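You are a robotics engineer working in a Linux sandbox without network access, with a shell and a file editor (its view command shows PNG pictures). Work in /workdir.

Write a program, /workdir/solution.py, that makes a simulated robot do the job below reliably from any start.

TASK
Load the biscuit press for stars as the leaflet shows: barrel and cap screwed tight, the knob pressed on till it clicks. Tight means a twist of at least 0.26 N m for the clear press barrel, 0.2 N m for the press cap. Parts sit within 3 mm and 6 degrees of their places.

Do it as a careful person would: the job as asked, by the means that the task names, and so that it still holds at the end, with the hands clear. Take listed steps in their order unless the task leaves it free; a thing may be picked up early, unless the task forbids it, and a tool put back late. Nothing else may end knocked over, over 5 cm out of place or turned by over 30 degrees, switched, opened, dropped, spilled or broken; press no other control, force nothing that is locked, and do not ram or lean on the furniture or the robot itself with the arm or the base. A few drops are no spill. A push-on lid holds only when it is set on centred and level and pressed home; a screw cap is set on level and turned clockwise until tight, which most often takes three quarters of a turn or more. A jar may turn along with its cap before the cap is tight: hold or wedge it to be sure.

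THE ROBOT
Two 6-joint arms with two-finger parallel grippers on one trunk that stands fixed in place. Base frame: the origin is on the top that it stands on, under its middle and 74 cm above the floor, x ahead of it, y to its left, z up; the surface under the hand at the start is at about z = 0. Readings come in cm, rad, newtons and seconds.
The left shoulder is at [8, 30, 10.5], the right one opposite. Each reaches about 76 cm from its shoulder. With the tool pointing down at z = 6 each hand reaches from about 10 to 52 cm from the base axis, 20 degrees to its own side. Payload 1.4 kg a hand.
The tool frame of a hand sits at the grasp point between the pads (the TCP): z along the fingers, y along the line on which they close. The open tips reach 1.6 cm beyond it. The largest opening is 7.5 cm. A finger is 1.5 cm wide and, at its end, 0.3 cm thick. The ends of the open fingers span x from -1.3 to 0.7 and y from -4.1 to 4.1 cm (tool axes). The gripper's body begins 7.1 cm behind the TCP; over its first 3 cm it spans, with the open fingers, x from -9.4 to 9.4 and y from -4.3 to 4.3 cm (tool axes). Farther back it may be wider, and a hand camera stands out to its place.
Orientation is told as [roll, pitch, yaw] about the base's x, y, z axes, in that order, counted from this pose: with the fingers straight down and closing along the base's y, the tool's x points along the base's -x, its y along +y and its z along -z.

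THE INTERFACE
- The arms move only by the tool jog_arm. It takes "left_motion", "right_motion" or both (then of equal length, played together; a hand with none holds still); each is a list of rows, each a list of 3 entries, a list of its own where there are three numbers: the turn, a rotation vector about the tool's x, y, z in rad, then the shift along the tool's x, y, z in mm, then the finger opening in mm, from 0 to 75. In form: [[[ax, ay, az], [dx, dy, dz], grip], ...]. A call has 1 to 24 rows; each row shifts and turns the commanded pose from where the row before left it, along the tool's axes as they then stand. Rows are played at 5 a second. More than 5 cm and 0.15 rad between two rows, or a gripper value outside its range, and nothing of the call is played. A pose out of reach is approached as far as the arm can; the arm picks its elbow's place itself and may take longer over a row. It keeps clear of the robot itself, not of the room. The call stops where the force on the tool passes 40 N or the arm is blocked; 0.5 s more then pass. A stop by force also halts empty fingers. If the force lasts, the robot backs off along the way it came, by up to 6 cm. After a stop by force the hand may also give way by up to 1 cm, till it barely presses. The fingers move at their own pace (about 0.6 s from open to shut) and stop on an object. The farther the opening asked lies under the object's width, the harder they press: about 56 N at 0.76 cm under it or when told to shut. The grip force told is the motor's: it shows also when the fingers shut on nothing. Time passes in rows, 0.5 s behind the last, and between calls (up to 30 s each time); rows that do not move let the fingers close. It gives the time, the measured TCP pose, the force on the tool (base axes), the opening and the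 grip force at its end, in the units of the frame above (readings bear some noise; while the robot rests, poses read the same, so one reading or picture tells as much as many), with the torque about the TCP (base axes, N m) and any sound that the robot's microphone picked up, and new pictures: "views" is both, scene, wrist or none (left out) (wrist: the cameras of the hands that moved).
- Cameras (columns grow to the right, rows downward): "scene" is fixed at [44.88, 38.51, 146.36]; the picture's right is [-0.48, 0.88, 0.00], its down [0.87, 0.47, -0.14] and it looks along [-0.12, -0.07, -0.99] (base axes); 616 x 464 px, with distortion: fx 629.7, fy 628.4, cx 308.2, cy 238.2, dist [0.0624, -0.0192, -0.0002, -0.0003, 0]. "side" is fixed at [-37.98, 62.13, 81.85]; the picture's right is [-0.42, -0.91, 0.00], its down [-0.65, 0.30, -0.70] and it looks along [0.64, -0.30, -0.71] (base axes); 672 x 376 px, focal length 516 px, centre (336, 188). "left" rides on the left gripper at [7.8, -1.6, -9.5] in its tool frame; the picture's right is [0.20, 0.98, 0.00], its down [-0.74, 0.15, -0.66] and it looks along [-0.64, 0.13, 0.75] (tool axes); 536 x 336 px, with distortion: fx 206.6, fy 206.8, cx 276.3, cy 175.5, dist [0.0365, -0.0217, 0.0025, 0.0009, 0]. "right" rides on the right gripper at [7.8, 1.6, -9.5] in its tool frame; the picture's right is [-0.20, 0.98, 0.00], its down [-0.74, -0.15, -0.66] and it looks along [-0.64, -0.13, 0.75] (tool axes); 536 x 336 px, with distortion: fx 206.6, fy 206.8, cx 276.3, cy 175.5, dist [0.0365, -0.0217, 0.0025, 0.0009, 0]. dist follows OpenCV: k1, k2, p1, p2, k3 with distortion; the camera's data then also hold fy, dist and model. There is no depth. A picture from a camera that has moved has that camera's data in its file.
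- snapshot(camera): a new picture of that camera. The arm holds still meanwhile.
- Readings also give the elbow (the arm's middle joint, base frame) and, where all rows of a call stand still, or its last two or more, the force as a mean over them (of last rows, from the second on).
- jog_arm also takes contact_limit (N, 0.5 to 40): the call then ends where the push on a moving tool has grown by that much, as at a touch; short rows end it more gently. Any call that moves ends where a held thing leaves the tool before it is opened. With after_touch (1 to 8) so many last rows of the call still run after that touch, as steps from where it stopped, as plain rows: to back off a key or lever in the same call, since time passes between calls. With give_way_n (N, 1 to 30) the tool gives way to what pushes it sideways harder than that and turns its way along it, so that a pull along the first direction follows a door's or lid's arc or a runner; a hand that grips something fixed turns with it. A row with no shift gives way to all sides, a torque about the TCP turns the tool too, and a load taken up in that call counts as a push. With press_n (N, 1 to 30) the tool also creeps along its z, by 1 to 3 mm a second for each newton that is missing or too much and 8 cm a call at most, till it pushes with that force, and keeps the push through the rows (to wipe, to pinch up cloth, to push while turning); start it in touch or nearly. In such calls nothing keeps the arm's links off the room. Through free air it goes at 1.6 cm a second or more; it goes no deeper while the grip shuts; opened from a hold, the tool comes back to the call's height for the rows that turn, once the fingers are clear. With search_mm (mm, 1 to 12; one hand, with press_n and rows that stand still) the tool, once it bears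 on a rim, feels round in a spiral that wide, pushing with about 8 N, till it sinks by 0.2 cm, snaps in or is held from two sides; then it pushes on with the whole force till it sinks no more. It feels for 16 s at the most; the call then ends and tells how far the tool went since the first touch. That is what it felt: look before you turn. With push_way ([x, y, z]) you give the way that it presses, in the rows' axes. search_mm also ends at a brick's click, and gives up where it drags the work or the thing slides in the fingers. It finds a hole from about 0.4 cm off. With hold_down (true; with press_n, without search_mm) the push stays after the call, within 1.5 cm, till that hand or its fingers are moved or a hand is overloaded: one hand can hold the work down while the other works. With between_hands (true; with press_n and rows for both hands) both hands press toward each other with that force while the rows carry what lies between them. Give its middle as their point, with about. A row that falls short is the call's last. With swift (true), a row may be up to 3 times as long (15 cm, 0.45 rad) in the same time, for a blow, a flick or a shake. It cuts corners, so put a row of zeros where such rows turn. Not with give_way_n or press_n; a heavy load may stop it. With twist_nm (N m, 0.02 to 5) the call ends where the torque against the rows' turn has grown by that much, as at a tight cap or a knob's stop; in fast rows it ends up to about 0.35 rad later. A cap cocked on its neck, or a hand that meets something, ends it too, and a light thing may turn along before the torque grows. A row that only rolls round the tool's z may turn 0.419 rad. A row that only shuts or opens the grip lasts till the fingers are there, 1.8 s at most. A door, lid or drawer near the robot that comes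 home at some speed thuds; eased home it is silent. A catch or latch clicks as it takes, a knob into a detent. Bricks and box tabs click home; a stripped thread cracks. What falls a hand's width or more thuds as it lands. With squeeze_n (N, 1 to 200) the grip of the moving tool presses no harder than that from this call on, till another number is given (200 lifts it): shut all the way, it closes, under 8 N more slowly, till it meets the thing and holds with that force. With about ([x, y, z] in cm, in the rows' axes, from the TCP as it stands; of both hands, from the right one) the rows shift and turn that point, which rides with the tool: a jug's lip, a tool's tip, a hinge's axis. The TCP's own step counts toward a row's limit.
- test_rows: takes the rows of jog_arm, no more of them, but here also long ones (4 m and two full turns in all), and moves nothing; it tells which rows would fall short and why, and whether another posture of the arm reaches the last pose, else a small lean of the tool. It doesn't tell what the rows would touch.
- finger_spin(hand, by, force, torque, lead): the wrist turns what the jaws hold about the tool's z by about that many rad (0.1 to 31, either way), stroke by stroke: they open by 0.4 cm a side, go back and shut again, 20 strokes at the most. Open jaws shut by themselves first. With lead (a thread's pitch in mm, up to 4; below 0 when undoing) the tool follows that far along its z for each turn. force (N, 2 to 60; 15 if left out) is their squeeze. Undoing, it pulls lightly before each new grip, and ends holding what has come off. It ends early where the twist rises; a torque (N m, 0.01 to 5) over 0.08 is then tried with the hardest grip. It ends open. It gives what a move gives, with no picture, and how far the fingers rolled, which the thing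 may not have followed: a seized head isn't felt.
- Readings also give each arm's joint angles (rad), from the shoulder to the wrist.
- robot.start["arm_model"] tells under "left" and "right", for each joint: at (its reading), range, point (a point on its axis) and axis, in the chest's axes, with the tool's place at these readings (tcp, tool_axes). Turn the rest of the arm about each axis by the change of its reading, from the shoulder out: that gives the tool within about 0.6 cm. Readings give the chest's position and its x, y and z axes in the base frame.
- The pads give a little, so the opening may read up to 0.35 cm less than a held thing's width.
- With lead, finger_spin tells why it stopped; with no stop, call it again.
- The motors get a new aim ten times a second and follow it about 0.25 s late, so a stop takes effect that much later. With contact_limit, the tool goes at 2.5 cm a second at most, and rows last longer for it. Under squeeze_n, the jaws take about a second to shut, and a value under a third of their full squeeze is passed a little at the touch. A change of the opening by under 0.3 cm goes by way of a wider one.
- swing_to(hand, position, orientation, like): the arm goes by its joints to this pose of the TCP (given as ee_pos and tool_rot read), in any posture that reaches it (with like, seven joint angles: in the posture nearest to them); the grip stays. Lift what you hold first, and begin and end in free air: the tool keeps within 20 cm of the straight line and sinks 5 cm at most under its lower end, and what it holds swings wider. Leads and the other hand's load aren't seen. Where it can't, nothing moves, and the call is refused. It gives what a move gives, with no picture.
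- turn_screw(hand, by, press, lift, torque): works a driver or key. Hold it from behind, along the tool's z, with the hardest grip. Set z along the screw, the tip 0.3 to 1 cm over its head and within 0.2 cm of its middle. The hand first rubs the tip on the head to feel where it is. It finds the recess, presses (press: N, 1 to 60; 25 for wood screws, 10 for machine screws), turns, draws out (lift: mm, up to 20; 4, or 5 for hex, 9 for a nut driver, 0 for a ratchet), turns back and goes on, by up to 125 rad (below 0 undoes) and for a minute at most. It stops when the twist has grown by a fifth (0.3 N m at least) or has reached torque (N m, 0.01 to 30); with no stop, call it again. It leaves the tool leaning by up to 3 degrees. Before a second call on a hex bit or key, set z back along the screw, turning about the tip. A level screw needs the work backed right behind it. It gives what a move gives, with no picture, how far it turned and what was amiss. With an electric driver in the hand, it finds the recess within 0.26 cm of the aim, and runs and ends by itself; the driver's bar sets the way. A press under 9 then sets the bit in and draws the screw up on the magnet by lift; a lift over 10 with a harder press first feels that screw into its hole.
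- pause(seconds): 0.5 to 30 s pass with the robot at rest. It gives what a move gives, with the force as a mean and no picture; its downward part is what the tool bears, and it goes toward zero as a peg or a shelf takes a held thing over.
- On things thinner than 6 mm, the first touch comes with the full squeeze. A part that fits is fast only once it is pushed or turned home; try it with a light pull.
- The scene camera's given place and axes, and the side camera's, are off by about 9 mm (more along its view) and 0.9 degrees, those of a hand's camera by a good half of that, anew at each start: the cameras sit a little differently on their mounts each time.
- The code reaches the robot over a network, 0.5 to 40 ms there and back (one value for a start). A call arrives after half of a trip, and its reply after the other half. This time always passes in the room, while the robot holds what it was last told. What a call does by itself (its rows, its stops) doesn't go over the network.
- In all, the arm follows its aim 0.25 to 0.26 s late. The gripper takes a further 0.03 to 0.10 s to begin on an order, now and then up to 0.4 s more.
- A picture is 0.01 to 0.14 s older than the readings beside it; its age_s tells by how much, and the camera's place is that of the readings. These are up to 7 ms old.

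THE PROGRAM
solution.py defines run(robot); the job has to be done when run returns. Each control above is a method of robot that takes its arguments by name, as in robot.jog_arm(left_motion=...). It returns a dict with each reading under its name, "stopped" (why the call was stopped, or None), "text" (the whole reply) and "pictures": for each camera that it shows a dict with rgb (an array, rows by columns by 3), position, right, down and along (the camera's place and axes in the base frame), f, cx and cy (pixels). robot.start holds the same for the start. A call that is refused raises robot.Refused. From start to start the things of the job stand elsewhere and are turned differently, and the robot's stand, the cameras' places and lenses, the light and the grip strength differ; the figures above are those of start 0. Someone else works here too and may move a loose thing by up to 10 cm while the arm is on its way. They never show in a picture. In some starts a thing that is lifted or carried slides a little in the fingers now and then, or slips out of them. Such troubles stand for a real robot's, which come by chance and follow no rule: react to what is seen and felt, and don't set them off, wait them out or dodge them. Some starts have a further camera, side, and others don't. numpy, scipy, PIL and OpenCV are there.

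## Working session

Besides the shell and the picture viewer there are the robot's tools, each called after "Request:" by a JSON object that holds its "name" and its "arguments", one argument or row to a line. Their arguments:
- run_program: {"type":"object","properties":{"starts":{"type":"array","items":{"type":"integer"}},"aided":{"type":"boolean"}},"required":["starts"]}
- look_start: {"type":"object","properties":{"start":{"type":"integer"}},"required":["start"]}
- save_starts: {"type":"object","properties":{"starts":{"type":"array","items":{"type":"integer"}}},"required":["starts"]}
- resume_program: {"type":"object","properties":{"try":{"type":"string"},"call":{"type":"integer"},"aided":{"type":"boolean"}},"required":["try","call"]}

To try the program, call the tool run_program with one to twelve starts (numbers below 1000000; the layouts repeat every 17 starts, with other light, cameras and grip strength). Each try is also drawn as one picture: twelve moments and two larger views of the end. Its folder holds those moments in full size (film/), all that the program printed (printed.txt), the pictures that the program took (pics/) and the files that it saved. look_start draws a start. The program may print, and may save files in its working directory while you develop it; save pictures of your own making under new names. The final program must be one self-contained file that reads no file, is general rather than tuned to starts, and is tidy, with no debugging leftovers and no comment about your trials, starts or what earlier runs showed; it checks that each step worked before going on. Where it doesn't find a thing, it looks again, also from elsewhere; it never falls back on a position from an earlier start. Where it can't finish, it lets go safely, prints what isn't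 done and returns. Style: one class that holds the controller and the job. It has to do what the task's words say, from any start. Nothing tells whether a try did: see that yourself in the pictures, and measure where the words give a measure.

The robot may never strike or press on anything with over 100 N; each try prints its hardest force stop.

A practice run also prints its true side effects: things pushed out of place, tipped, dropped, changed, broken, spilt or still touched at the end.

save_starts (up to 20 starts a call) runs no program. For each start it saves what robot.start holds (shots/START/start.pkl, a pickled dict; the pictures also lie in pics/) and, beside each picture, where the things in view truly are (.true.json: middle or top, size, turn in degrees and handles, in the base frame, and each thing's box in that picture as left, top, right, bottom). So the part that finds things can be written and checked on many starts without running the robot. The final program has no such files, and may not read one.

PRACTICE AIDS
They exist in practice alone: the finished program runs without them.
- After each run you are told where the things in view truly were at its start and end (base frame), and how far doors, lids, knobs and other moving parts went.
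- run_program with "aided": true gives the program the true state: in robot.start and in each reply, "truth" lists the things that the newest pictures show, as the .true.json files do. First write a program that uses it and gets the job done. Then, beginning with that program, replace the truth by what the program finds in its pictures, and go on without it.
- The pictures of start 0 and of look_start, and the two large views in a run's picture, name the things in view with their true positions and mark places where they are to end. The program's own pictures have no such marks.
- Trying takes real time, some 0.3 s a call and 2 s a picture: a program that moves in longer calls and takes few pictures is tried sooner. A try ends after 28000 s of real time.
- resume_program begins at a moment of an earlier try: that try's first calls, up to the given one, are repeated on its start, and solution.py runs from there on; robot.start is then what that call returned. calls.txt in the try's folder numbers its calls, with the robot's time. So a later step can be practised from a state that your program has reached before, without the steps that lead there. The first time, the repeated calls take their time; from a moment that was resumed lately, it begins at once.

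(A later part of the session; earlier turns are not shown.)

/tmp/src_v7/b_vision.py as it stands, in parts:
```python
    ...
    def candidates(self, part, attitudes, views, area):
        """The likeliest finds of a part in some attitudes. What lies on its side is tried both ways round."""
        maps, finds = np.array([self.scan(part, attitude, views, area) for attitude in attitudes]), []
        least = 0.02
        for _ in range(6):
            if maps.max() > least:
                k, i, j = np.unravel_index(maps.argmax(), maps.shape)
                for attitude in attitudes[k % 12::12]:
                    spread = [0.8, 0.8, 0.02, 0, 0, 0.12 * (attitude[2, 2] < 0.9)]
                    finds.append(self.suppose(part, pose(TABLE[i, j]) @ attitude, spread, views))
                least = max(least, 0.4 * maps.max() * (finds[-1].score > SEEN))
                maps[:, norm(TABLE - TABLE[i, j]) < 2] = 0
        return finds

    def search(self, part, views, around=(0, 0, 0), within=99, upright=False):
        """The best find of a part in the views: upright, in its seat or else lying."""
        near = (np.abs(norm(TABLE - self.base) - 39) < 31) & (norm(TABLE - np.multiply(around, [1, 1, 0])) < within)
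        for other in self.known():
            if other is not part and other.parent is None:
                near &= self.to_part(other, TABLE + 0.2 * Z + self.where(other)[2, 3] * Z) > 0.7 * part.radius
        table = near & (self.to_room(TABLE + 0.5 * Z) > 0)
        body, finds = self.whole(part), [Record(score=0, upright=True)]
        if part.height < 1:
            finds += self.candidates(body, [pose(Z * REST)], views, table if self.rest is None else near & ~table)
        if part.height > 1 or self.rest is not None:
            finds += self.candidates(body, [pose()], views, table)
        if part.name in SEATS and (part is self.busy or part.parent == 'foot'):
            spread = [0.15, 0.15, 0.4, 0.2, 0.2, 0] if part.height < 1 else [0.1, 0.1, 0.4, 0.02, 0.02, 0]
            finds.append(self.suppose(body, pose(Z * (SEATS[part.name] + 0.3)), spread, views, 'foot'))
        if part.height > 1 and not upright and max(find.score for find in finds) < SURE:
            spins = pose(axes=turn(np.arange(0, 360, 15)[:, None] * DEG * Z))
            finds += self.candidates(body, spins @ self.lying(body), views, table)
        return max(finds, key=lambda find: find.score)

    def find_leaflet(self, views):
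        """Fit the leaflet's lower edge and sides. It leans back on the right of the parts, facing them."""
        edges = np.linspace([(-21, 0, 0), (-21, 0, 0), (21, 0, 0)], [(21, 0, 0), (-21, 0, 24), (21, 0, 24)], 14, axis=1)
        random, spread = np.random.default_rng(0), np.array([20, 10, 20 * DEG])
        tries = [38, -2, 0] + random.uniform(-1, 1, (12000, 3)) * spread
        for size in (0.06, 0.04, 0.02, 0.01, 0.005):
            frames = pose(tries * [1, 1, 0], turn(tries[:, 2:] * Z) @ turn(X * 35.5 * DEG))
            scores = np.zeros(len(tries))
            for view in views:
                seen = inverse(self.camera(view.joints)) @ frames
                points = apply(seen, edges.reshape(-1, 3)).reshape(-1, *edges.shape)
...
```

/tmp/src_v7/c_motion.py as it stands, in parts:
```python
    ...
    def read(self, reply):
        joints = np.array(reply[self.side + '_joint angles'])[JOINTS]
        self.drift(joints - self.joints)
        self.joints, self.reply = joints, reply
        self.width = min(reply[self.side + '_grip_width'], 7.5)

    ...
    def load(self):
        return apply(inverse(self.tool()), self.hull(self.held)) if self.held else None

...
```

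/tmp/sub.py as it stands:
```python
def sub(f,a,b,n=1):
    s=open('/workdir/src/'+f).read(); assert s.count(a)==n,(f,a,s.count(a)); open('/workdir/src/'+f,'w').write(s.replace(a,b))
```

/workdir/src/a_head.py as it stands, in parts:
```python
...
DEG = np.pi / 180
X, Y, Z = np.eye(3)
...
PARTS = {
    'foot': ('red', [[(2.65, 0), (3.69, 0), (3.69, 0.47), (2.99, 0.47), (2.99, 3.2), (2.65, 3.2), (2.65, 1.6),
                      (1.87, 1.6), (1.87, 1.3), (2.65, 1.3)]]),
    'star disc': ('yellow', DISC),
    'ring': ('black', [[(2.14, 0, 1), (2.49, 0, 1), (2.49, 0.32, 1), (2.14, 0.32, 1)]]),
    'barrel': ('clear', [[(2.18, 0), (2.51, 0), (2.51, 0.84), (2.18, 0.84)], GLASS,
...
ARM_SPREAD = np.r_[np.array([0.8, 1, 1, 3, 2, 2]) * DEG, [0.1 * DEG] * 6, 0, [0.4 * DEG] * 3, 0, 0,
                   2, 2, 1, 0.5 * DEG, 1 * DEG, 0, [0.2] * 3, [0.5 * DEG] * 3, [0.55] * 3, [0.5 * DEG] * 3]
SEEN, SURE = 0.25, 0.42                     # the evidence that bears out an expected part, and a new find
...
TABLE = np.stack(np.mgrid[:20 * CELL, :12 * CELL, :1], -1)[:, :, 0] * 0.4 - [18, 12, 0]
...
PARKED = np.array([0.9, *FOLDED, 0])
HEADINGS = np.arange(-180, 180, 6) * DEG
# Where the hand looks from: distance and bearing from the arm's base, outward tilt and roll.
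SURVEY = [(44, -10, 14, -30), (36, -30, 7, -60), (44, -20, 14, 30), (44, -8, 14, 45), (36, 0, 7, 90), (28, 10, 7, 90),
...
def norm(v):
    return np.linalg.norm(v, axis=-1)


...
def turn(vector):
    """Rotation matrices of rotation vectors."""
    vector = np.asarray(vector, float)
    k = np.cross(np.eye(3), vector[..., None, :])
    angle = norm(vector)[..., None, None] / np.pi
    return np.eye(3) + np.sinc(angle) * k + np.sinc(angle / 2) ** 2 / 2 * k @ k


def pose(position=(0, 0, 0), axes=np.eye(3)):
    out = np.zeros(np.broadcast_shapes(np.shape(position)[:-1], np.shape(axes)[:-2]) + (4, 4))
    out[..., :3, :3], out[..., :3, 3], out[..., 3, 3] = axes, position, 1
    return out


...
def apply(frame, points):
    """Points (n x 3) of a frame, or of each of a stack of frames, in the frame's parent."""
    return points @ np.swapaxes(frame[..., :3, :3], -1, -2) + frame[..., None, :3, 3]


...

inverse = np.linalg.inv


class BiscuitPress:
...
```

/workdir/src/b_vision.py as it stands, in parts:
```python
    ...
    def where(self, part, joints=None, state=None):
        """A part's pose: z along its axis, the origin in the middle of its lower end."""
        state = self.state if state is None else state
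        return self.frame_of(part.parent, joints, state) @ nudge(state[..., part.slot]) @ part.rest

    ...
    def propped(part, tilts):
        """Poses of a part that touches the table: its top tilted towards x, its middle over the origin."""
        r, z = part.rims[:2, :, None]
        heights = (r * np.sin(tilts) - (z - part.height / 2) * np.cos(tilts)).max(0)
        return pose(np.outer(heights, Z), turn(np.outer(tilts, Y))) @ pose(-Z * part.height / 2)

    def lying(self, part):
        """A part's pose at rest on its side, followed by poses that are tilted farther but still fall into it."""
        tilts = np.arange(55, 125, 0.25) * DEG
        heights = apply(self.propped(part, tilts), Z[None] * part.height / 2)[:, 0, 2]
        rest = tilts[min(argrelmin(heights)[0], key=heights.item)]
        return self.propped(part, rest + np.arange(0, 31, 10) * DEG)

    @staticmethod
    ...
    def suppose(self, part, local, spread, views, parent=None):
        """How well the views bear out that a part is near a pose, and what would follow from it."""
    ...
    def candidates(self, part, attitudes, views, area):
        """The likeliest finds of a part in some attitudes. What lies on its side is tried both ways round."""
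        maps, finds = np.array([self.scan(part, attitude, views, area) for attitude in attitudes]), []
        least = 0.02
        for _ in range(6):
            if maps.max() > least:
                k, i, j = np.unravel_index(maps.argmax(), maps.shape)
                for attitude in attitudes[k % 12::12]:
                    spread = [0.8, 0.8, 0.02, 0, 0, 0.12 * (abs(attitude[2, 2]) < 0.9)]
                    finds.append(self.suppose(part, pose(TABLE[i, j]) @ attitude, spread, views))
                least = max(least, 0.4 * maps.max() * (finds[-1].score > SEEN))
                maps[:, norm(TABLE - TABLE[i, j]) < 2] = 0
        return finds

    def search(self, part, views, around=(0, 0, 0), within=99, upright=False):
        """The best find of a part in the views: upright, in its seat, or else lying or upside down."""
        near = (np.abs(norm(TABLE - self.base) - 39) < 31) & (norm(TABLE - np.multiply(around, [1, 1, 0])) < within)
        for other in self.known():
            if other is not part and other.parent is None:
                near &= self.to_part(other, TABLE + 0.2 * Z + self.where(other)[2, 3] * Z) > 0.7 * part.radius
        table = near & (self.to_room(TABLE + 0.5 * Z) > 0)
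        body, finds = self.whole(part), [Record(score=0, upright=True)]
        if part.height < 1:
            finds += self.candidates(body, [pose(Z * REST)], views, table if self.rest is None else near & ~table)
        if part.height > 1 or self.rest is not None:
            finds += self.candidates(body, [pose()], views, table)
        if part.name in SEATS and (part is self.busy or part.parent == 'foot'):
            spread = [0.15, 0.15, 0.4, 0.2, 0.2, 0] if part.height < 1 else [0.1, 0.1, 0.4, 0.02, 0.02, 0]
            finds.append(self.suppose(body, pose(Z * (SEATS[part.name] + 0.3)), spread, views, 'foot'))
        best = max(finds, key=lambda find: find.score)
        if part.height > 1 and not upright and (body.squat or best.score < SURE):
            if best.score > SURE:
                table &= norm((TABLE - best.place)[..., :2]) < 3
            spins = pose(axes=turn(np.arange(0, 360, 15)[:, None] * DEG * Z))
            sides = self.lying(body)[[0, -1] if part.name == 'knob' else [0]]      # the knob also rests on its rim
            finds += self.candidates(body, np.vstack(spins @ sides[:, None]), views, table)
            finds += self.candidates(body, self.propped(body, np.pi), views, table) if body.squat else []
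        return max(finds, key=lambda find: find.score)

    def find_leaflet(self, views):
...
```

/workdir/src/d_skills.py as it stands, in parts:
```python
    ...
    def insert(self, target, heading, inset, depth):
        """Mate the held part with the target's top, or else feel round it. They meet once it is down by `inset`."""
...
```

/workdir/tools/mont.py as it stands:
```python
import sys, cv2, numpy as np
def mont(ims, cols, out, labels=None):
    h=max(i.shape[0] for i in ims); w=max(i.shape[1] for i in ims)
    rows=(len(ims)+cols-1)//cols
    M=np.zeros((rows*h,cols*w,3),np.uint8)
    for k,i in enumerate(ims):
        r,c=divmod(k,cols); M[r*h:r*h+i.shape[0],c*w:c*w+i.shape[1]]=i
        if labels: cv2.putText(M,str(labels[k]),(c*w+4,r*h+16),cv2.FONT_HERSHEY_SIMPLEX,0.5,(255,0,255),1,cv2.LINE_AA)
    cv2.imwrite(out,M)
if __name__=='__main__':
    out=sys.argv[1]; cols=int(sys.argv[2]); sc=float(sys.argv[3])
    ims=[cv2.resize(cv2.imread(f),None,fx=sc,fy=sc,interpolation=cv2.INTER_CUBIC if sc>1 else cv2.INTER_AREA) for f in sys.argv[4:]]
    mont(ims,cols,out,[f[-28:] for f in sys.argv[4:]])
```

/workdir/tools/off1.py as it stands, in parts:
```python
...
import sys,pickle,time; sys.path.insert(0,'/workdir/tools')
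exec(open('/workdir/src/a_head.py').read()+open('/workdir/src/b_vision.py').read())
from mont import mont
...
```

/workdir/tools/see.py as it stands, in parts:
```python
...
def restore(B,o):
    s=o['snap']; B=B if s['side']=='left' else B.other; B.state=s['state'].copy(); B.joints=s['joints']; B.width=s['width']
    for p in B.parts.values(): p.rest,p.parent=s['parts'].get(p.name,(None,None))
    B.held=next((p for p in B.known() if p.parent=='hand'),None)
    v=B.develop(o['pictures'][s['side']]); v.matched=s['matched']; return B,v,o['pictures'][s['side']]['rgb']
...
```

```bash
cd /workdir; for n in 0 2 3; do d=runs/045_start$n; echo $d; grep 'TEST\|FAILED\|Error' $d/dev.txt | grep -v aloft | sed 's/F=\[[^]]*\] //; s/w=[0-9.]* //; s/TEST //; s/d\[[^]]*\] //' | cut -c1-120 | head -75; done
```

```text
runs/045_start0
hyp barrel true 90 90:0.32 90:0.36
hyp barrel true 90 90:0.28 90:0.45
[30] holding | knob [20.7 12.7 4.1] t0 t0.5 ev0.82
hyp knob true 71 0:0.47 70:0.44 100:0.36 70:0.26 70:0.34 100:0.27
[41] located | knob [31.7 9.2 1.8] t71 t0.0
[48] FAILED the knob is not where it was | knob [31.7 9.2 1.8] t71 t0.0 ev0.22
hyp knob true 71 0:0.27 70:0.38 100:0.34 70:0.37 100:0.34
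hyp knob true 71 0:0.42 70:0.42 100:0.28
[58] located | knob [31.7 9.2 1.8] t71 t70.3 ev0.51
hyp knob true 71 0:0.43 70:0.74 100:0.26 100:0.35
hyp knob true 71 0:0.38 70:0.60
[82] after put 70 | knob [35.6 30.1 1.8] t71 t70.3 ev0.42
hyp knob true 0 0:0.70
[96] after put 11 | knob [32.7 27.0 1.7] t0 t0.0 ev0.83
[104] holding | knob [32.7 26.9 4.2] t0 t0.7 ev0.75
[106] FAILED the knob slipped out of the fingers ['stopped in row 8 (left hand): the held thing left the tool; the comma
hyp knob true 180 0:0.31 0:0.28 70:0.38 100:0.39 70:0.47 100:0.26 100:0.51 180:0.59
hyp knob true 180 0:0.30 70:0.33 70:0.28 180:0.61
[116] located | knob [35.4 34.2 1.7] t180 t180.0
hyp knob true 99 0:0.26 0:0.32 70:0.61 70:0.27 100:0.32 100:0.29 180:0.38 180:0.36 180:0.35 180:0.32 180:0.33
hyp knob true 99 0:0.27 70:0.29 70:0.32 100:0.59 70:0.28 70:0.31 100:0.61
[136] after put 100 | knob [35.6 29.7 2.0] t99 t100.2 ev0.18
hyp knob true 71 0:0.29 70:0.40 100:0.31
hyp knob true 71 0:0.43 70:0.64 70:0.27 100:0.33
[153] after put 70 | knob [35.6 28.8 1.8] t71 t70.3 ev0.78
hyp knob true 0 0:0.67 70:0.30 70:0.32 70:0.30
[166] after put 11 | knob [32.3 27.1 1.7] t0 t0.0 ev0.74
[174] holding | knob [32.1 27.1 4.1] t0 t0.7 ev0.77
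hyp knob true 71 0:0.33 70:0.59 100:0.45 100:0.27
hyp knob true 71 0:0.40 70:0.66 70:0.28 100:0.35
[189] located | knob [46.9 4.6 1.8] t71 t70.3
hyp knob true 71 0:0.51 70:0.55
hyp knob true 71 0:0.30 70:0.32 100:0.28
hyp knob true 71 0:0.31 70:0.32 100:0.27
hyp knob true 71 0:0.31 70:0.27 100:0.27
hyp knob true 71 0:0.35 0:0.33 70:0.52 70:0.36 100:0.31 100:0.33 70:0.35 100:0.27
hyp knob true 71 0:0.35 70:0.32 100:0.27
[229] after put 70 | knob [35.1 28.2 1.8] t71 t0.0 ev0.59
[232] FAILED the knob is not where it was | knob [35.1 28.2 1.8] t71 t0.0 ev0.21
hyp knob true 71 0:0.29 70:0.28
hyp knob true 71 0:0.30 70:0.60
[242] located | knob [35.1 28.2 1.8] t71 t70.3 ev0.19
hyp knob true 0 0:0.79 70:0.33 70:0.30 70:0.29 100:0.30
[256] after put 11 | knob [32.8 26.9 1.7] t0 t0.0 ev0.82
[263] holding | knob [32.8 26.9 4.1] t0 t0.9 ev0.81
[269] after put 0 | knob [32.7 27.0 1.7] t0 t0.0 ev0.87
hyp knob true 0 0:0.72 70:0.29 70:0.41
[282] holding | cap [38.0 39.8 3.7] t0 t0.4 ev0.68
hyp cap true 180 0:0.49 90:0.30 90:0.32 180:0.69
hyp cap true 180 0:0.46 180:0.73
[297] located | cap [34.1 5.9 1.4] t180 t180.0
draw out
hyp cap true 180 0:0.33 180:0.59
hyp cap true 180 0:0.50 180:0.73
[314] after put 180 | cap [21.5 10.7 1.4] t180 t180.0 ev0.23
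draw out
hyp cap true 180 0:0.39 180:0.59
hyp cap true 180 0:0.45 180:0.74
[333] after put 180 w=7.44
draw out
hyp cap true 180 0:0.47 180:0.62
hyp cap true 180 0:0.48 90:0.26 180:0.73
[352] after put 180 | cap [22.0 10.0 1.4] t180 t180.0 ev0.29
draw out
hyp cap true 180 0:0.41 180:0.59
hyp cap true 180 0:0.50 180:0.73
[371] after put 180 | cap [21.6 10.8 1.4] t180 t180.0 ev0.24
draw out
hyp cap true 180 0:0.41 180:0.60
hyp cap true 180 0:0.46 180:0.73
[393] after put 180 w=7.5
draw out
hyp cap true 180 0:0.40 180:0.59
hyp cap true 180 0:0.50 180:0.73
[411] after put 180 | cap [21.7 10.5 1.4] t180 t180.0 ev0.26
runs/045_start2
hyp plunger true 0 0:0.37 101:0.26 101:0.26
hyp plunger true 0 0:0.48
[30] holding | knob [26.0 8.0 4.3] t0 t0.6 ev0.80
hyp knob true 180 0:0.26 70:0.28 180:0.44
hyp knob true 180 0:0.27 70:0.26 180:0.48
[45] located | knob [16.6 -0.8 1.7] t180 t180.0
draw out
hyp knob true 180 0:0.38 70:0.36 100:0.28 70:0.27 180:0.57
hyp knob true 180 0:0.31 70:0.35 180:0.62
[63] after put 180 | knob [25.8 7.1 1.7] t180 t180.0 ev0.07
hyp knob true 99 70:0.55 100:0.29 100:0.30 70:0.30 70:0.61 100:0.44 100:0.38 180:0.28 180:0.31 180:0.32 180:0.26 180:0.2
hyp knob true 99 0:0.40 70:0.36 100:0.26 70:0.30 70:0.27 100:0.28
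[87] after put 100 | knob [34.5 36.7 2.0] t99 t0.0 ev0.04
[92] FAILED the knob is not where it was | knob [34.5 36.7 2.0] t99 t0.0 ev0.25
hyp knob true 99 0:0.33 70:0.31 70:0.30 100:0.57
hyp knob true 99 0:0.32 70:0.35 70:0.32 100:0.59
[102] located | knob [34.5 36.7 2.0] t99 t100.2 ev0.13
hyp knob true 71 70:0.52 70:0.30
hyp knob true 71 0:0.30 70:0.27
hyp knob true 71 0:0.26 70:0.26
hyp knob true 71 0:0.33 70:0.56 70:0.28 100:0.26
[127] after put 70 | knob [34.8 36.2 1.8] t71 t70.3 ev0.54
hyp knob true 0 0:0.63 70:0.28 70:0.26
[146] after put 11 | knob [25.2 7.5 1.7] t0 t0.0 ev0.75
[156] holding | knob [25.2 7.5 4.0] t0 t0.6 ev0.83
[158] FAILED the knob slipped out of the fingers ['stopped in row 8 (left hand): the held thing left the tool; the comma
hyp knob true 71 0:0.48 70:0.60 100:0.31 70:0.53 100:0.29 100:0.27
hyp knob true 71 0:0.34 70:0.53 100:0.26 70:0.36
[168] located | knob [12.6 -2.1 1.8] t71 t70.3
draw out
hyp knob true 70 0:0.53 70:0.58 100:0.30 70:0.37
hyp knob true 70 0:0.36 70:0.71 100:0.30 100:0.29
[189] after put 70 | knob [25.2 7.3 1.8] t70 t70.3 ev0.01
hyp knob true 70 0:0.34 70:0.65 180:0.28
hyp knob true 70 0:0.28 70:0.31 100:0.28
hyp knob true 70 0:0.30 70:0.32 100:0.28
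hyp knob true 70 0:0.35 70:0.56
[219] after put 70 | knob [34.4 36.9 1.8] t70 t70.3 ev0.70
[228] holding | knob [34.5 36.9 3.7] t70 t70.8 ev0.63
hyp knob true 71
hyp knob true 71
hyp knob true 71
hyp knob true 71
hyp knob true 71
hyp knob true 71 0:0.30 70:0.56 70:0.27
hyp knob true 71 0:0.28 70:0.49 100:0.26
[263] located | knob [4.5 9.1 1.8] t71 t70.3
draw out
hyp knob true 71 70:0.26 100:0.29 100:0.28
hyp knob true 71 70:0.49
[283] after put 70 | knob [25.1 7.3 1.8] t71 t70.3 ev0.35
hyp knob true 71 0:0.37 70:0.74
hyp knob true 71 0:0.29 70:0.57
[302] after put 70 | knob [34.0 37.0 1.8] t71 t70.3 ev0.45
[311] after put 0 ['stopped in row 24 (left hand): the held thing left the tool; the commanded pose is now the measured 
[311] FAILED the knob slipped out of the fingers ['stopped in row 24 (left hand): the held thing left the tool; the comm
hyp knob true 71 0:0.34 70:0.68 70:0.41 100:0.28
hyp knob true 71 0:0.39 70:0.59
[321] located | knob [17.8 13.8 1.8] t71 t70.3
[331] after put 70 ['stopped in row 7 (left hand): the held thing left the tool; the commanded pose is now the measured 
[331] FAILED the knob slipped out of the fingers ['stopped in row 7 (left hand): the held thing left the tool; the comma
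hyp knob true 180
hyp knob true 180 70:0.28 100:0.33 70:0.34 100:0.33 180:0.51
hyp knob true 180 0:0.33 70:0.29 70:0.31 180:0.51
[345] located | knob [14.1 -1.5 1.7] t180 t180.0
draw out
hyp knob true 180 0:0.35 70:0.38 100:0.27 180:0.59
hyp knob true 180 0:0.27 70:0.28 180:0.60
[365] after put 180 | knob [25.2 7.1 1.7] t180 t180.0 ev0.06
hyp knob true 99 70:0.59 100:0.27 100:0.30 180:0.33 180:0.29 180:0.31 180:0.33 180:0.34
hyp knob true 99 0:0.39 70:0.39
[383] after put 100 | knob [34.6 36.7 2.0] t99 t0.0 ev0.05
[395] holding | knob [34.5 36.9 4.3] t98 t7.0 ev0.35
[401] after put 0 | knob [23.0 8.4 1.8] t71 t0.0 ev0.30
hyp knob true 71 0:0.31 70:0.28
runs/045_start3
[25] holding | knob [21.6 28.2 4.0] t0 t0.9 ev0.82
hyp knob true 71 70:0.34 100:0.29
hyp knob true 71 0:0.29 70:0.64
[40] located | knob [28.8 39.4 1.8] t71 t70.3
hyp knob true 71 0:0.38 70:0.32 70:0.63 100:0.28 100:0.26
hyp knob true 71 0:0.34 70:0.63 100:0.26
[61] after put 70 | knob [21.7 16.9 1.8] t71 t70.3 ev0.69
[74] after put 0 | knob [27.1 24.5 1.7] t0 t0.0 ev0.71
[81] holding | knob [27.1 24.5 4.2] t0 t0.4 ev0.83
hyp knob true 99 0:0.28 70:0.37 70:0.30 100:0.29
hyp knob true 99 0:0.29 100:0.62
[96] located | knob [22.9 26.0 2.0] t99 t100.2
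hyp knob true 71 70:0.54 100:0.27 70:0.26 100:0.29
hyp knob true 71 0:0.32 70:0.63
[113] after put 70 | knob [21.2 16.0 1.8] t71 t70.3 ev0.71
[126] after put 0 | knob [27.0 24.3 1.7] t0 t0.0 ev0.83
[134] holding | knob [26.9 24.3 4.2] t0 t0.7 ev0.85
[140] after put 0 | knob [26.6 24.3 1.7] t0 t0.0 ev0.87
hyp knob true 0 0:0.72 70:0.40 100:0.30
[159] after put 0 | cap [20.0 13.5 1.4] t0 t0.0 ev0.77
[167] holding | cap [20.0 13.6 3.9] t0 t0.3 ev0.65
hyp cap true 152 0:0.43 90:0.31 90:0.28 90:0.31 90:0.33 180:0.50
hyp cap true 152 0:0.35 90:0.26 180:0.44
[182] located | cap [25.0 21.2 1.8] t152 t180.0
hyp cap true 180 0:0.30 0:0.27 0:0.31 180:0.65
hyp cap true 180 0:0.39 180:0.69
[199] after put 100 | cap [19.9 11.4 1.4] t180 t180.0 ev0.00
hyp cap true 180 0:0.32 180:0.61
hyp cap true 180 0:0.49 180:0.70
[217] after put 100 | cap [20.1 9.4 1.4] t180 t180.0 ev0.00
hyp cap true 180 0:0.29 180:0.64
hyp cap true 180 0:0.39 0:0.36 90:0.30 180:0.67
[235] after put 100 | cap [20.0 9.4 1.4] t180 t180.0 ev0.00
hyp cap true 180 0:0.32 180:0.62
hyp cap true 180 0:0.37 0:0.36 180:0.67
[254] after put 100 | cap [20.2 10.1 1.4] t180 t180.0 ev0.02
[257] FAILED the cap has been moved | cap [22.9 5.2 1.4] t180 t180.0 ev0.29
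hyp cap true 180 0:0.49 90:0.27 180:0.72
hyp cap true 180 0:0.45 180:0.70
[267] located | cap [22.9 5.2 1.4] t180 t180.0 ev0.42
hyp cap true 180 0:0.28 180:0.65
hyp cap true 180 0:0.36 0:0.40 180:0.68
[286] after put 100 | cap [20.0 9.4 1.4] t180 t180.0 ev0.00
hyp cap true 180 0:0.33 180:0.62
hyp cap true 180 0:0.37 0:0.37 90:0.27 180:0.67
[308] after put 100 | cap [20.3 9.4 1.4] t180 t180.0 ev0.00
hyp cap true 180 0:0.30 180:0.66
hyp cap true 180 0:0.40 90:0.27 180:0.69
[332] after put 100 | cap [19.2 9.2 1.4] t180 t180.0 ev0.00
hyp cap true 180 0:0.34 180:0.61
hyp cap true 180 0:0.39 0:0.37 90:0.27 180:0.68
[353] after put 100 | cap [19.8 9.7 1.4] t180 t180.0 ev0.00
hyp cap true 180 0:0.35 180:0.65
hyp cap true 180 0:0.36 90:0.27 180:0.69
[371] after put 100 | cap [19.4 9.8 1.4] t180 t180.0 ev0.00
hyp cap true 180 0:0.32 180:0.64
hyp cap true 180 0:0.40 0:0.39 90:0.27 180:0.69
[390] after put 100 | cap [19.6 9.9 1.4] t180 t180.0 ev0.02
[390] FAILED no room to take the cap | cap [19.6 9.9 1.4] t180 t180.0 ev0.02
[404] after put 0 | slee [36.0 21.0 1.1] t0 t0.0 ev0.71
[417] holding | slee [35.9 21.0 3.6] t1 t0.7 ev0.84
hyp sleeve true 0 0:0.63 90:0.39 90:0.43 180:0.63
hyp sleeve true 0 0:0.74 90:0.29 90:0.34 180:0.75
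[432] located | slee [23.1 24.2 1.1] t0 t180.0
[438] holding | slee [23.0 24.3 3.6] t1 t1.8 ev0.71
[444] after put 0 | slee [36.1 21.0 1.1] t0 t0.0 ev0.70
hyp sleeve true 0 0:0.66 90:0.41 90:0.44 180:0.69
hyp sleeve true 0 0:0.66 90:0.37 90:0.37 180:0.65
```

```bash
cd /workdir && for n in 5 7 9; do d=runs/045_start$n; echo $d; grep 'TEST\|FAILED\|Error' $d/dev.txt | grep -v 'aloft\|hyp' | sed 's/F=\[[^]]*\] //; s/w=[0-9.]* //; s/TEST //; s/d\[[^]]*\] //' | cut -c1-100 | head -32; done; grep -h 'hyp.* true 0 ' runs/045_*/dev.txt | grep 'cap\|sleeve' | cut -c6-90 | head -14; grep -h 'hyp sleeve true 9' runs/045_*/dev.txt | cut -c6-90
```

```text
runs/045_start5
[23] holding | knob [26.4 27.7 4.3] t0 t0.3 ev0.66
[34] located | knob [16.4 22.0 1.7] t0 t0.0
[46] after put 0 | knob [24.6 13.3 1.7] t0 t0.0 ev0.86
[52] holding | knob [24.5 13.3 4.3] t0 t0.5 ev0.84
[67] located | knob [40.3 12.6 1.8] t71 t70.3
[84] after put 70 | knob [20.2 13.9 1.8] t71 t70.3 ev0.76
[99] after put 0 | knob [24.8 13.3 1.7] t0 t0.0 ev0.78
[106] holding | knob [24.9 13.3 4.2] t0 t0.6 ev0.80
[112] after put 0 | knob [24.8 13.5 1.7] t0 t0.0 ev0.88
[125] holding | cap [6.0 12.1 3.9] t0 t0.5 ev0.52
[140] located | cap [27.4 14.9 1.4] t180 t180.0
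[157] after put 100 | cap [31.0 8.8 1.4] t180 t180.0 ev0.20
draw out
[174] after put 180 | cap [31.3 10.4 1.4] t180 t180.0 ev0.48
draw out
[193] after put 180 | cap [31.7 11.0 1.4] t180 t180.0 ev0.55
draw out
[209] after put 180 | cap [31.4 10.4 1.4] t180 t180.0 ev0.19
draw out
[224] after put 180 | cap [31.3 10.4 1.4] t180 t180.0 ev0.18
draw out
[244] after put 180 | cap [31.4 10.4 1.4] t180 t180.0 ev0.22
[244] FAILED no room to take the cap | cap [31.4 10.4 1.4] t180 t180.0 ev0.22
[250] holding | slee [18.7 2.4 3.4] t0 t0.4 ev0.62
[265] located | slee [29.9 13.2 1.0] t90 t90.0
draw out
[265] FAILED no room to take the sleeve | slee [29.9 13.2 1.0] t90 t90.0
runs/045_start7
[24] holding | knob [24.3 21.0 4.3] t1 t0.3 ev0.83
[39] located | knob [28.3 26.9 1.8] t71 t70.3
draw out
[57] after put 70 | knob [35.8 31.6 1.8] t71 t70.3 ev0.16
[69] after put 0 | knob [35.9 32.0 1.7] t0 t0.0 ev0.63
[76] holding | knob [35.9 31.9 4.1] t0 t0.5 ev0.70
[91] located | knob [31.6 13.7 1.8] t71 t0.0
[96] FAILED the knob is not where it was | knob [31.6 13.7 1.8] t71 t0.0 ev0.25
[106] located | knob [31.6 13.7 1.8] t71 t70.3 ev0.25
[118] after put 11 | knob [35.5 31.9 1.7] t0 t0.0 ev0.66
[130] holding | knob [35.3 31.9 4.0] t1 t1.0 ev0.77
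[136] after put 0 | knob [35.3 31.8 1.7] t0 t0.0 ev0.85
[150] holding | cap [23.3 30.8 3.9] t0 t0.2 ev0.67
[161] located | cap [29.1 15.5 1.4] t0 t0.0
[164] FAILED the cap has been moved | cap [25.2 19.2 1.4] t0 t0.0 ev0.47
[170] located | cap [25.2 19.2 1.4] t0 t0.0 ev0.73
[183] holding | cap [25.3 19.3 3.8] t0 t0.5 ev0.64
[189] after put 0 | cap [22.2 10.6 1.4] t0 t0.0 ev0.73
[203] holding | slee [31.5 26.7 3.5] t0 t1.8 ev0.64
[214] located | slee [28.2 16.2 1.1] t0 t0.0
[222] holding | slee [28.2 16.2 3.5] t0 t0.1 ev0.69
[228] after put 0 | slee [26.8 31.8 1.1] t0 t0.0 ev0.73
runs/045_start9
[25] holding | knob [3.7 11.0 4.2] t0 t0.7 ev0.39
[40] located | knob [39.0 12.4 1.8] t70 t70.3
draw out
[85] after put 70 | knob [20.5 12.6 1.8] t70 t70.3 ev0.06
[102] after put 20 | knob [20.4 12.9 1.7] t0 t0.0 ev0.73
[113] holding | knob [20.4 12.7 4.3] t1 t0.7 ev0.85
[128] located | knob [31.9 16.5 2.0] t99 t0.0
[138] FAILED the fingers did not get hold of the knob w=3.39
[144] located | knob [31.8 17.2 2.0] t99 t0.0 ev0.40
[147] FAILED the knob is not where it was | knob [31.8 17.2 2.0] t99 t0.0 ev0.24
[157] located | knob [31.8 17.2 2.0] t99 t70.3 ev0.15
draw out
[161] FAILED the knob is not where it was | knob [31.8 17.2 2.0] t99 t70.3 ev0.24
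[171] located | knob [31.8 17.2 2.0] t99 t0.0 ev0.34
[183] FAILED the fingers did not get hold of the knob w=3.4
[193] located | knob [31.7 16.8 2.0] t99 t100.2 ev0.41
[212] after put 70 | knob [37.8 30.6 1.8] t71 t70.3 ev0.50
[233] after put 0 | knob [39.5 30.8 6.2] t61 t60.5 ev0.73
[233] FAILED the arm was held up (out of reach) | knob [39.5 30.8 6.2] t61 t60.5 ev0.73
[234] holding w=3.78
[237] after put 0 | knob [39.3 30.8 8.1] t58 t57.5 ev0.73
[237] FAILED the arm was held up (out of reach) | knob [39.3 30.8 8.1] t58 t57.5 ev0.73
[240] after put 0 | cap [32.0 37.5 1.4] t0 t0.0 ev0.80 | knob [39.3 30.8 8.9] t57 d[0.50 -0.38 0.05]
[240] FAILED the arm was held up (out of reach) | knob [39.3 30.8 8.9] t57 t56.1 ev0.74 | cap [32.0 
[246] after put 0 | cap [32.0 37.5 1.4] t0 t0.0
[261] holding | cap [31.7 37.5 3.7] t0 t0.2 ev0.60
[272] located | cap [28.7 15.6 1.4] t0 t0.0
[281] holding | cap [28.7 15.6 3.8] t0 t0.6 ev0.61
[287] after put 0 | cap [35.5 32.3 1.4] t0 t0.0 ev0.80
[307] holding | slee [40.6 11.3 3.0] t1 t1.3 ev0.71
[322] located | slee [30.5 17.8 1.0] t90 t90.0
[342] after put 90 | slee [25.6 34.6 1.0] t90 t90.0 ev0.58
hyp sleeve true 0 90:0.51 90:0.48 90:0.34 90:0.32 90:0.42 90:0.45
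hyp sleeve true 0 0:0.74 90:0.38 90:0.39 180:0.75
hyp sleeve true 0 0:0.63 90:0.39 90:0.43 180:0.63
hyp sleeve true 0 0:0.74 90:0.29 90:0.34 180:0.75
hyp sleeve true 0 0:0.66 90:0.41 90:0.44 180:0.69
hyp sleeve true 0 0:0.66 90:0.37 90:0.37 180:0.65
hyp cap true 0 0:0.72 180:0.36
hyp cap true 0 0:0.71 180:0.35
hyp cap true 0 0:0.77 180:0.43
hyp sleeve true 0 0:0.75 90:0.35 90:0.33 180:0.74
hyp sleeve true 0 0:0.72 90:0.45 90:0.45 180:0.73
hyp sleeve true 0 0:0.73 90:0.37 90:0.46 180:0.73
hyp cap true 0 0:0.75 180:0.37
hyp cap true 0 0:0.78 180:0.38
hyp sleeve true 90 90:0.54 90:0.54 90:0.41 90:0.41
hyp sleeve true 90 90:0.64 90:0.64
hyp sleeve true 90 90:0.29 90:0.29
hyp sleeve true 90 90:0.55 90:0.54
hyp sleeve true 90 0:0.29 90:0.62 90:0.57 180:0.30
hyp sleeve true 90 90:0.55 90:0.56
hyp sleeve true 90 90:0.30
hyp sleeve true 90 90:0.56 90:0.57
hyp sleeve true 90 90:0.51 90:0.49 180:0.27
hyp sleeve true 90 0:0.28 90:0.56 90:0.52 180:0.27
hyp sleeve true 90 0:0.26 90:0.56 90:0.56 180:0.27
hyp sleeve true 90 90:0.53 90:0.52
```

```bash
cd /workdir && cat tools/see.py | head -30; python3 tools/see.py runs/045_start2 0.62 4 83 85 87 100 102 123 125 127 399 401 403 405 2>&1 | tail -3
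```

```text
# see.py RUN scale cols calls|all [x0,y0,x1,y1] [raw]: wrist pictures with the filter's overlay
import sys,pickle,glob; sys.path.insert(0,'/workdir/tools')
exec(''.join(open(f).read() for f in sorted(glob.glob('/workdir/src/[a-z]_*.py'))))
from mont import mont
def load(run):
    L=pickle.load(open(run+'/log.pkl','rb'))
    st=L[0] if 'arm_model' in L[0] and len(L[0].get('pictures') or {})>=3 else pickle.load(open('/workdir/shots/1/start.pkl','rb'))
    return L,BiscuitPress(Record(start=st))
def restore(B,o):
    s=o['snap']; B=B if s['side']=='left' else B.other; B.state=s['state'].copy(); B.joints=s['joints']; B.width=s['width']
    for p in B.parts.values(): p.rest,p.parent=s['parts'].get(p.name,(None,None))
    B.held=next((p for p in B.known() if p.parent=='hand'),None)
    v=B.develop(o['pictures'][s['side']]); v.matched=s['matched']; return B,v,o['pictures'][s['side']]['rgb']
def overlay(B,v,rgb,k,box,raw=False):
    x0,y0,x1,y1=box; im=cv2.resize(rgb[y0:y1,x0:x1,::-1],None,fx=k,fy=k,interpolation=cv2.INTER_CUBIC)
    if not raw:
      for n,s in [(p.name,B.predict(v,B.state,p)) for p in B.known()]:
        for u in B.project(s.points)-[x0,y0]: cv2.circle(im,tuple(np.round(((u+.5)*k-.5)*16).astype(int)),9,(0,200,0) if n in v.matched else (255,0,255),-1,cv2.LINE_AA,4)
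    return im
if __name__=='__main__':
    L,B=load(sys.argv[1]); k=float(sys.argv[2]); ok=[i for i,o in enumerate(L) if 'snap' in o and o['snap']['side'] in (o.get('pictures') or {})]
    a=sys.argv[4]; idx=ok if a=='all' else [i for i in ok if int(a.split('-')[0])<=i<=int(a.split('-')[1])] if '-' in a else [min(ok,key=lambda i:abs(i-int(x))) for x in a.split(',')]
    box=list(map(int,sys.argv[5].split(','))) if len(sys.argv)>5 else (0,0,536,336)
    mont([overlay(*restore(B,L[i]),k,box,len(sys.argv)>6) for i in idx],int(sys.argv[3]),'/workdir/out/m.png',idx)
    x0,y0,x1,y1=box; im=cv2.resize(rgb[y0:y1,x0:x1,::-1],None,fx=k,fy=k,interpolation=cv2.INTER_CUBIC)
    ^^^^^^^^^^^
ValueError: not enough values to unpack (expected 4, got 1)
```

```bash
cd /workdir && grep 'held up\|test_rows' runs/045_start9/dev.txt | cut -c1-420 | tail -5; python3 - <<'E'
import pickle,numpy as np
np.set_printoptions(precision=2,suppress=True)
L=pickle.load(open('/workdir/runs/045_start9/log.pkl','rb'))
for i in range(226,247):
    o=L[i]
    if o['call']=='jog_arm': print(i,len(o['kw']['left_motion']),np.array(o['left_joint angles']),o['left_ee_pos'],o['stopped'],[l[:230] for l in o['text'].split('\n') if 'reach' in l])
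    else: print(i,o['call'],o['text'][:100].replace('\n',' '))
E
```

```text
[237] FAILED the arm was held up (out of reach) F=[1 0 -2] w=3.78 | knob [39.3 30.8 8.1] t58 d[0.51 -0.36 0.04] t57.5 ev0.73
   test_rows: left hand would fall short: row 1, 2, 3, 4, 5 (row 1: joint 4 at its end (1 is at the shoulder); short by 11.4 cm and 0.384 rad; another posture of the arm reaches the last pose)
[240] FAILED the arm was held up (out of reach) F=[-1 1 -2] w=3.78 | knob [39.3 30.8 8.9] t57 d[0.50 -0.38 0.05] t56.1 ev0.74 | cap [32.0 37.5 1.4] t0 d[0.67 -0.14 0.03] t0.0 ev0.80
   test_rows: left hand would fall short: row 3, 4, 5 (row 3: joint 4 at its end (1 is at the shoulder); short by 1.0 cm and 0.017 rad; another posture of the arm reaches the last pose)
   test_rows: left hand would fall short: row 1, 2, 3, 4, 5 (row 1: joint 4 at its end (1 is at the shoulder); short by 1.2 cm and 0.0 rad; another posture of the arm reaches the last pose)
226 1 [-0.03  0.79  0.    1.28  1.46  1.57  0.05] [37.95, 30.65, 2.16] None []
227 1 [-0.03  0.79  0.    1.28  1.45  1.57  0.05] [38.1, 30.67, 2.04] None []
228 1 [-0.03  0.78  0.    1.28  1.44  1.57  0.05] [38.33, 30.69, 1.93] None []
229 1 [-0.03  0.78  0.    1.28  1.44  1.57  0.05] [38.33, 30.66, 1.92] None []
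230 3 [-0.03  0.75  0.    1.24  1.46  1.57  0.05] [39.29, 30.85, 3.96] None []
231 test_rows every row is in reach
232 16 [-0.03  0.67  0.    1.22  1.47  1.57  0.05] [40.04, 30.93, 6.74] None ['left hand out of reach, approached as far as the arm can: row 2 (row 2: joint 4 at its end (1 is at the shoulder); short by 3.3 cm and 0.07 rad)']
233 snapshot taken
234 test_rows left hand would fall short: row 1, 2 (row 1: joint 4 at its end (1 is at the shoulder); short by 11.
235 test_rows left hand would fall short: row 1, 2, 3, 4, 5 (row 1: joint 4 at its end (1 is at the shoulder); sho
236 16 [-0.04  0.6   0.    1.23  1.48  1.57  0.05] [39.84, 30.98, 8.74] None ['left hand out of reach, approached as far as the arm can: row 1 (row 1: joint 4 at its end (1 is at the shoulder); short by 1.2 cm and 0.017 rad)']
237 snapshot taken
238 test_rows left hand would fall short: row 1, 2, 3, 4, 5 (row 1: joint 4 at its end (1 is at the shoulder); sho
239 15 [-0.03  0.58  0.    1.23  1.48  1.57  0.05] [39.85, 30.9, 9.57] None ['left hand out of reach, approached as far as the arm can: row 1 (row 1: joint 4 at its end (1 is at the shoulder); short by 1.9 cm and 0.035 rad)']
240 snapshot taken
241 test_rows left hand would fall short: row 3, 4, 5 (row 3: joint 4 at its end (1 is at the shoulder); short by 
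242 14 [ 1.28 -0.65  0.    2.59  0.61  2.1   0.79] [17.62, 10.96, 7.35] None []
243 5 [ 1.28 -0.64  0.    2.63  0.56  2.1   0.79] [17.63, 11.13, 6.03] None []
244 9 [ 1.28 -0.64  0.    2.67  0.53  2.11  0.79] [17.69, 11.33, 5.31] None []
245 1 [ 1.28 -0.64  0.    2.67  0.53  2.11  0.79] [17.74, 11.37, 5.22] None []
246 4 [ 1.3  -0.68  0.    2.54  0.74  2.08  0.85] [16.45, 11.71, 8.26] None []
```

```bash
cd /workdir && python3 - <<'E'
exec(open('/tmp/sub.py').read())
sub('b_vision.py','''        best = max(finds, key=lambda find: find.score)
        if part.height > 1 and not upright and (body.squat or best.score < SURE):
            if best.score > SURE:
                table &= norm((TABLE - best.place)[..., :2]) < 3
            spins = pose(axes=turn(np.arange(0, 360, 15)[:, None] * DEG * Z))
            sides = self.lying(body)[[0, -1] if part.name == 'knob' else [0]]      # the knob also rests on its rim
            finds += self.candidates(body, np.vstack(spins @ sides[:, None]), views, table)
            finds += self.candidates(body, self.propped(body, np.pi), views, table) if body.squat else []
        return max(finds, key=lambda find: find.score)
''','''        if part.height > 1 and not upright and max(find.score for find in finds) < SURE:
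            finds += self.candidates(body, SPINS @ self.lying(body)[0], views, table)
            finds += self.candidates(body, self.propped(body, np.pi), views, table) if body.squat else []
        best = max(finds, key=lambda find: find.score)
        if body.squat and not upright and best.score > SEEN and best.place[2] < 2 * body.radius:
            return max([best] + self.any_way_up(body, best.place, views), key=lambda find: find.score)
        return best

    def any_way_up(self, part, place, views):
        """Finds of a part at a place in all the attitudes that it can rest in. The knob also rests on its rim."""
        sides = self.lying(part)[[0, -1] if part.name == 'knob' else [0]]
        attitudes = [*self.propped(part, np.array([0, np.pi])), *np.vstack(SPINS[::2] @ sides[:, None])]
        return [self.suppose(part, pose(place * [1, 1, 0]) @ attitude, [0.5, 0.5, 0.02, 0, 0, 0.2], views)
                for attitude in attitudes]
''')
sub('b_vision.py','''0.12 * (abs(attitude[2, 2]) < 0.9)]''','''0.12 * (attitude[2, 2] < 0.9)]''')
sub('b_vision.py','''        tilts = np.arange(55, 125, 0.25) * DEG
        heights = apply(self.propped(part, tilts), Z[None] * part.height / 2)[:, 0, 2]
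        rest = tilts[min(argrelmin(heights)[0], key=heights.item)]
        return self.propped(part, rest + np.arange(0, 31, 10) * DEG)
''','''        poses = self.propped(part, np.arange(55, 135, 0.25) * DEG)
        heights = apply(poses, Z[None] * part.height / 2)[:, 0, 2]
        rest = min(argrelmin(heights)[0], key=heights.item)
        rising = np.cumprod(np.diff(heights[rest:]) > 0).sum()
        return poses[rest:rest + rising:40][:4]
''')
sub('a_head.py','''HEADINGS = np.arange(-180, 180, 6) * DEG
''','''HEADINGS = np.arange(-180, 180, 6) * DEG
''')
sub('a_head.py','''inverse = np.linalg.inv
''','''inverse = np.linalg.inv
SPINS = pose(axes=turn(np.arange(0, 360, 15)[:, None] * DEG * Z))
''')
E
cat > tools/att.py <<'E'
# att.py RUN: replays every search for a squat part of a dev run with the present code
import sys,re,time,io; sys.path.insert(0,'/workdir/tools'); a=sys.argv[1]
__name__='m'; exec(open('/workdir/tools/see.py').read())
L,B=load(a); N={'knob':'palm knob','cap':'press cap','sleeve':'brass stop sleeve'}
for o in L:
    for t in o.get('truth') or []:
        c=np.array(t['centre'])
        if t['name']=='disc rest': B.rest=pose([*c[:2],0],turn(Z*t['yaw']*DEG))
        if t['name']=='leaflet' and B.leaflet is None: B.leaflet=pose([*c[:2],0],turn(Z*(t['yaw']+180)*DEG))@pose([0,9.65,0],turn(X*35.5*DEG))
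ok=[i for i,o in enumerate(L) if 'snap' in o and 'left' in (o.get('pictures') or {})]
B.covariance=np.diag(np.r_[ARM_SPREAD*np.where(np.arange(36)//6==1,1,.12),np.full(6*len(PARTS),.01)]**2); C=B.covariance.copy(); last=None; out=[]
for m in re.finditer(r'^\[(\d+)\] find (knob|cap|sleeve) (\S+)',open(a+'/dev.txt').read(),re.M):
    n,name=int(m[1]),m[2]
    if n<20 or (name=='cap' and len(out)>22): continue
    idx=[i for i in ok if i<=n][-2:]
    if L[idx[0]]['snap']['parts'].get(name,(0,0))[1]=='hand': idx=idx[1:]
    tr=[t for i in idx for t in L[i]['truth'] if t['name']==N[name]]
    if not tr: continue
    views=[restore(B,L[i])[1] for i in idx]; B.covariance=C.copy(); p=B.parts[name]; p.lost=True; B.held=None; p.parent=None; t0=time.time()
    f=B.search(p,views,tr[-1]['centre'],6); p.lost=False
    if f.score>0: B.state,_,p.rest,p.parent=f.belief; tilt=np.arccos(min(1,B.where(p)[2,2]))/DEG
    else: tilt=-1
    good=abs(tilt-tr[-1]['tilt'])<8 or name=='sleeve' and abs(180-tilt-tr[-1]['tilt'])<8
    out.append('%s%d/%d:%s>%.2f%s'%(name[0],tr[-1]['tilt'],len(views),m[3][1:],f.score,'' if good else '!!%d@%d'%(tilt,n)))
print(a[-7:],'%.1fs'%(time.time()-t0),*out)
E
time ./par.sh tools/att.py runs/045_start2 runs/045_start9 runs/045_start0 runs/045_start7 | cut -c1-1500
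```

```text
_start9 0.6s k70/2:.33>0.43 k70/2:.35>0.56 k70/1:.72>0.72 k70/2:.27>0.49 k70/2:.26>0.48 k70/2:.30>0.50 k70/2:.30>0.61 k70/2:.48>0.49 k0/1:.71>0.71 k99/2:.54>0.57 k99/2:.41>0.55 k99/2:.45>0.50!!0@144 k99/2:.41>0.62 k99/2:.39>0.51 k99/2:.36>0.54 k99/2:.41>0.54 k99/2:.51>0.50!!0@189 k99/2:.51>0.50!!0@193 k71/1:.58>0.58 k71/2:.57>0.59 c0/2:.75>0.75 c0/2:.78>0.79 s90/2:.51>0.52 s90/2:.56>0.54 s90/1:.56>0.57 s90/2:.53>0.55 s0/1:.69>0.70 s0/2:.74>0.75
_start2 0.1s k180/2:.44>0.47 k180/2:.48>0.50 k180/1:.57>0.59 k180/2:.62>0.62 k99/1:.61>0.63!!70@83 k99/2:.40>0.59 k99/2:.57>0.56 k99/2:.59>0.61 k71/1:.52>0.53 k71/2:.30>0.50 k71/2:.26>0.48 k71/2:.56>0.56 k0/1:.63>0.69 k71/2:.60>0.69 k71/2:.53>0.55 k70/1:.58>0.73 k70/2:.71>0.71 k70/1:.65>0.66 k70/2:.31>0.53 k70/2:.32>0.53 k70/2:.56>0.57 k71/2:.00>0.00!!-1@239 k71/2:.00>0.00!!-1@243 k71/2:.00>0.00!!-1@247 k71/2:.00>0.00!!-1@251 k71/2:.00>0.00!!-1@255 k71/2:.56>0.58 k71/2:.49>0.53 k71/1:.29>0.48 k71/2:.49>0.50 k71/1:.74>0.74 k71/2:.57>0.58 k71/2:.68>0.53 k71/2:.59>0.59 k180/2:.00>0.00!!-1@337 k180/2:.51>0.50 k180/2:.51>0.52 k180/1:.59>0.60 k180/2:.60>0.60 k99/1:.59>0.62!!70@379 k99/2:.39>0.60 k71/2:.31>0.44 k71/2:.27>0.40 k71/2:.43>0.48 k71/2:.27>0.44 k71/2:.00>0.00!!-1@423 k71/2:.45>0.47 k71/2:.27>0.39 k71/2:.47>0.47 k71/2:.29>0.45 k71/2:.40>0.53 k71/2:.21>0.44 k71/2:.00>0.00!!-1@456 k71/2:.00>0.00!!-1@460 k71/2:.24>0.00!!-1@465 k71/2:.16>0.00!!-1@470 k71/2:.00>0.00!!-1@474 k71/2:.00>0.00!!-1@479 k71/2:.00>0.00!!-1@484
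_start0 0.7s k71/2:.47>0.48!!0@41 k71/2:.38>0.50 k71/2:.42>0.52 k71/1:.74>0.65 k71/2:.60>0.61 k0/1:.70>0.70 k180/2:.59>0.59 k180/2:.61>0.61 k99/1:.61>0.65!!70@132 k99/2:.61>0.60 k71/1:.40>0.59 k71/2:.64>0.63 k0/1:.67>0.70 k71/2:.59>0.60 k71/2:.66>0.67 k71/1:.55>0.58 k71/2:.32>0.58 k71/2:.32>0.56 k71/2:.31>0.58 k71/2:.52>0.53 k71/2:.35>0.59 k71/2:.29>0.58 k71/2:.60>0.61 k0/1:.79>0.79 k0/2:.72>0.73 s0/2:.51>0.74 s0/2:.75>0.75 s90/2:.54>0.41 s90/2:.64>0.51 s90/2:.29>0.46 s90/2:.55>0.56 s90/1:.62>0.62 s90/2:.56>0.56 s180/1:.68>0.69 s180/2:.74>0.74 s180/2:.75>0.75 s180/2:.75>0.74
_start7 0.7s k71/2:.61>0.65 k71/2:.65>0.65 k71/1:.63>0.62 k71/2:.54>0.57 k71/2:.56>0.56 k71/2:.39>0.60 k71/2:.57>0.58 k71/2:.58>0.60 k0/1:.59>0.66 k0/2:.68>0.68 c0/2:.72>0.74 c0/2:.71>0.71 c0/2:.77>0.78 s0/2:.75>0.75 s0/2:.73>0.74 s0/2:.73>0.73
real	1m46.635s
user	3m28.018s
sys	0m0.677s
```

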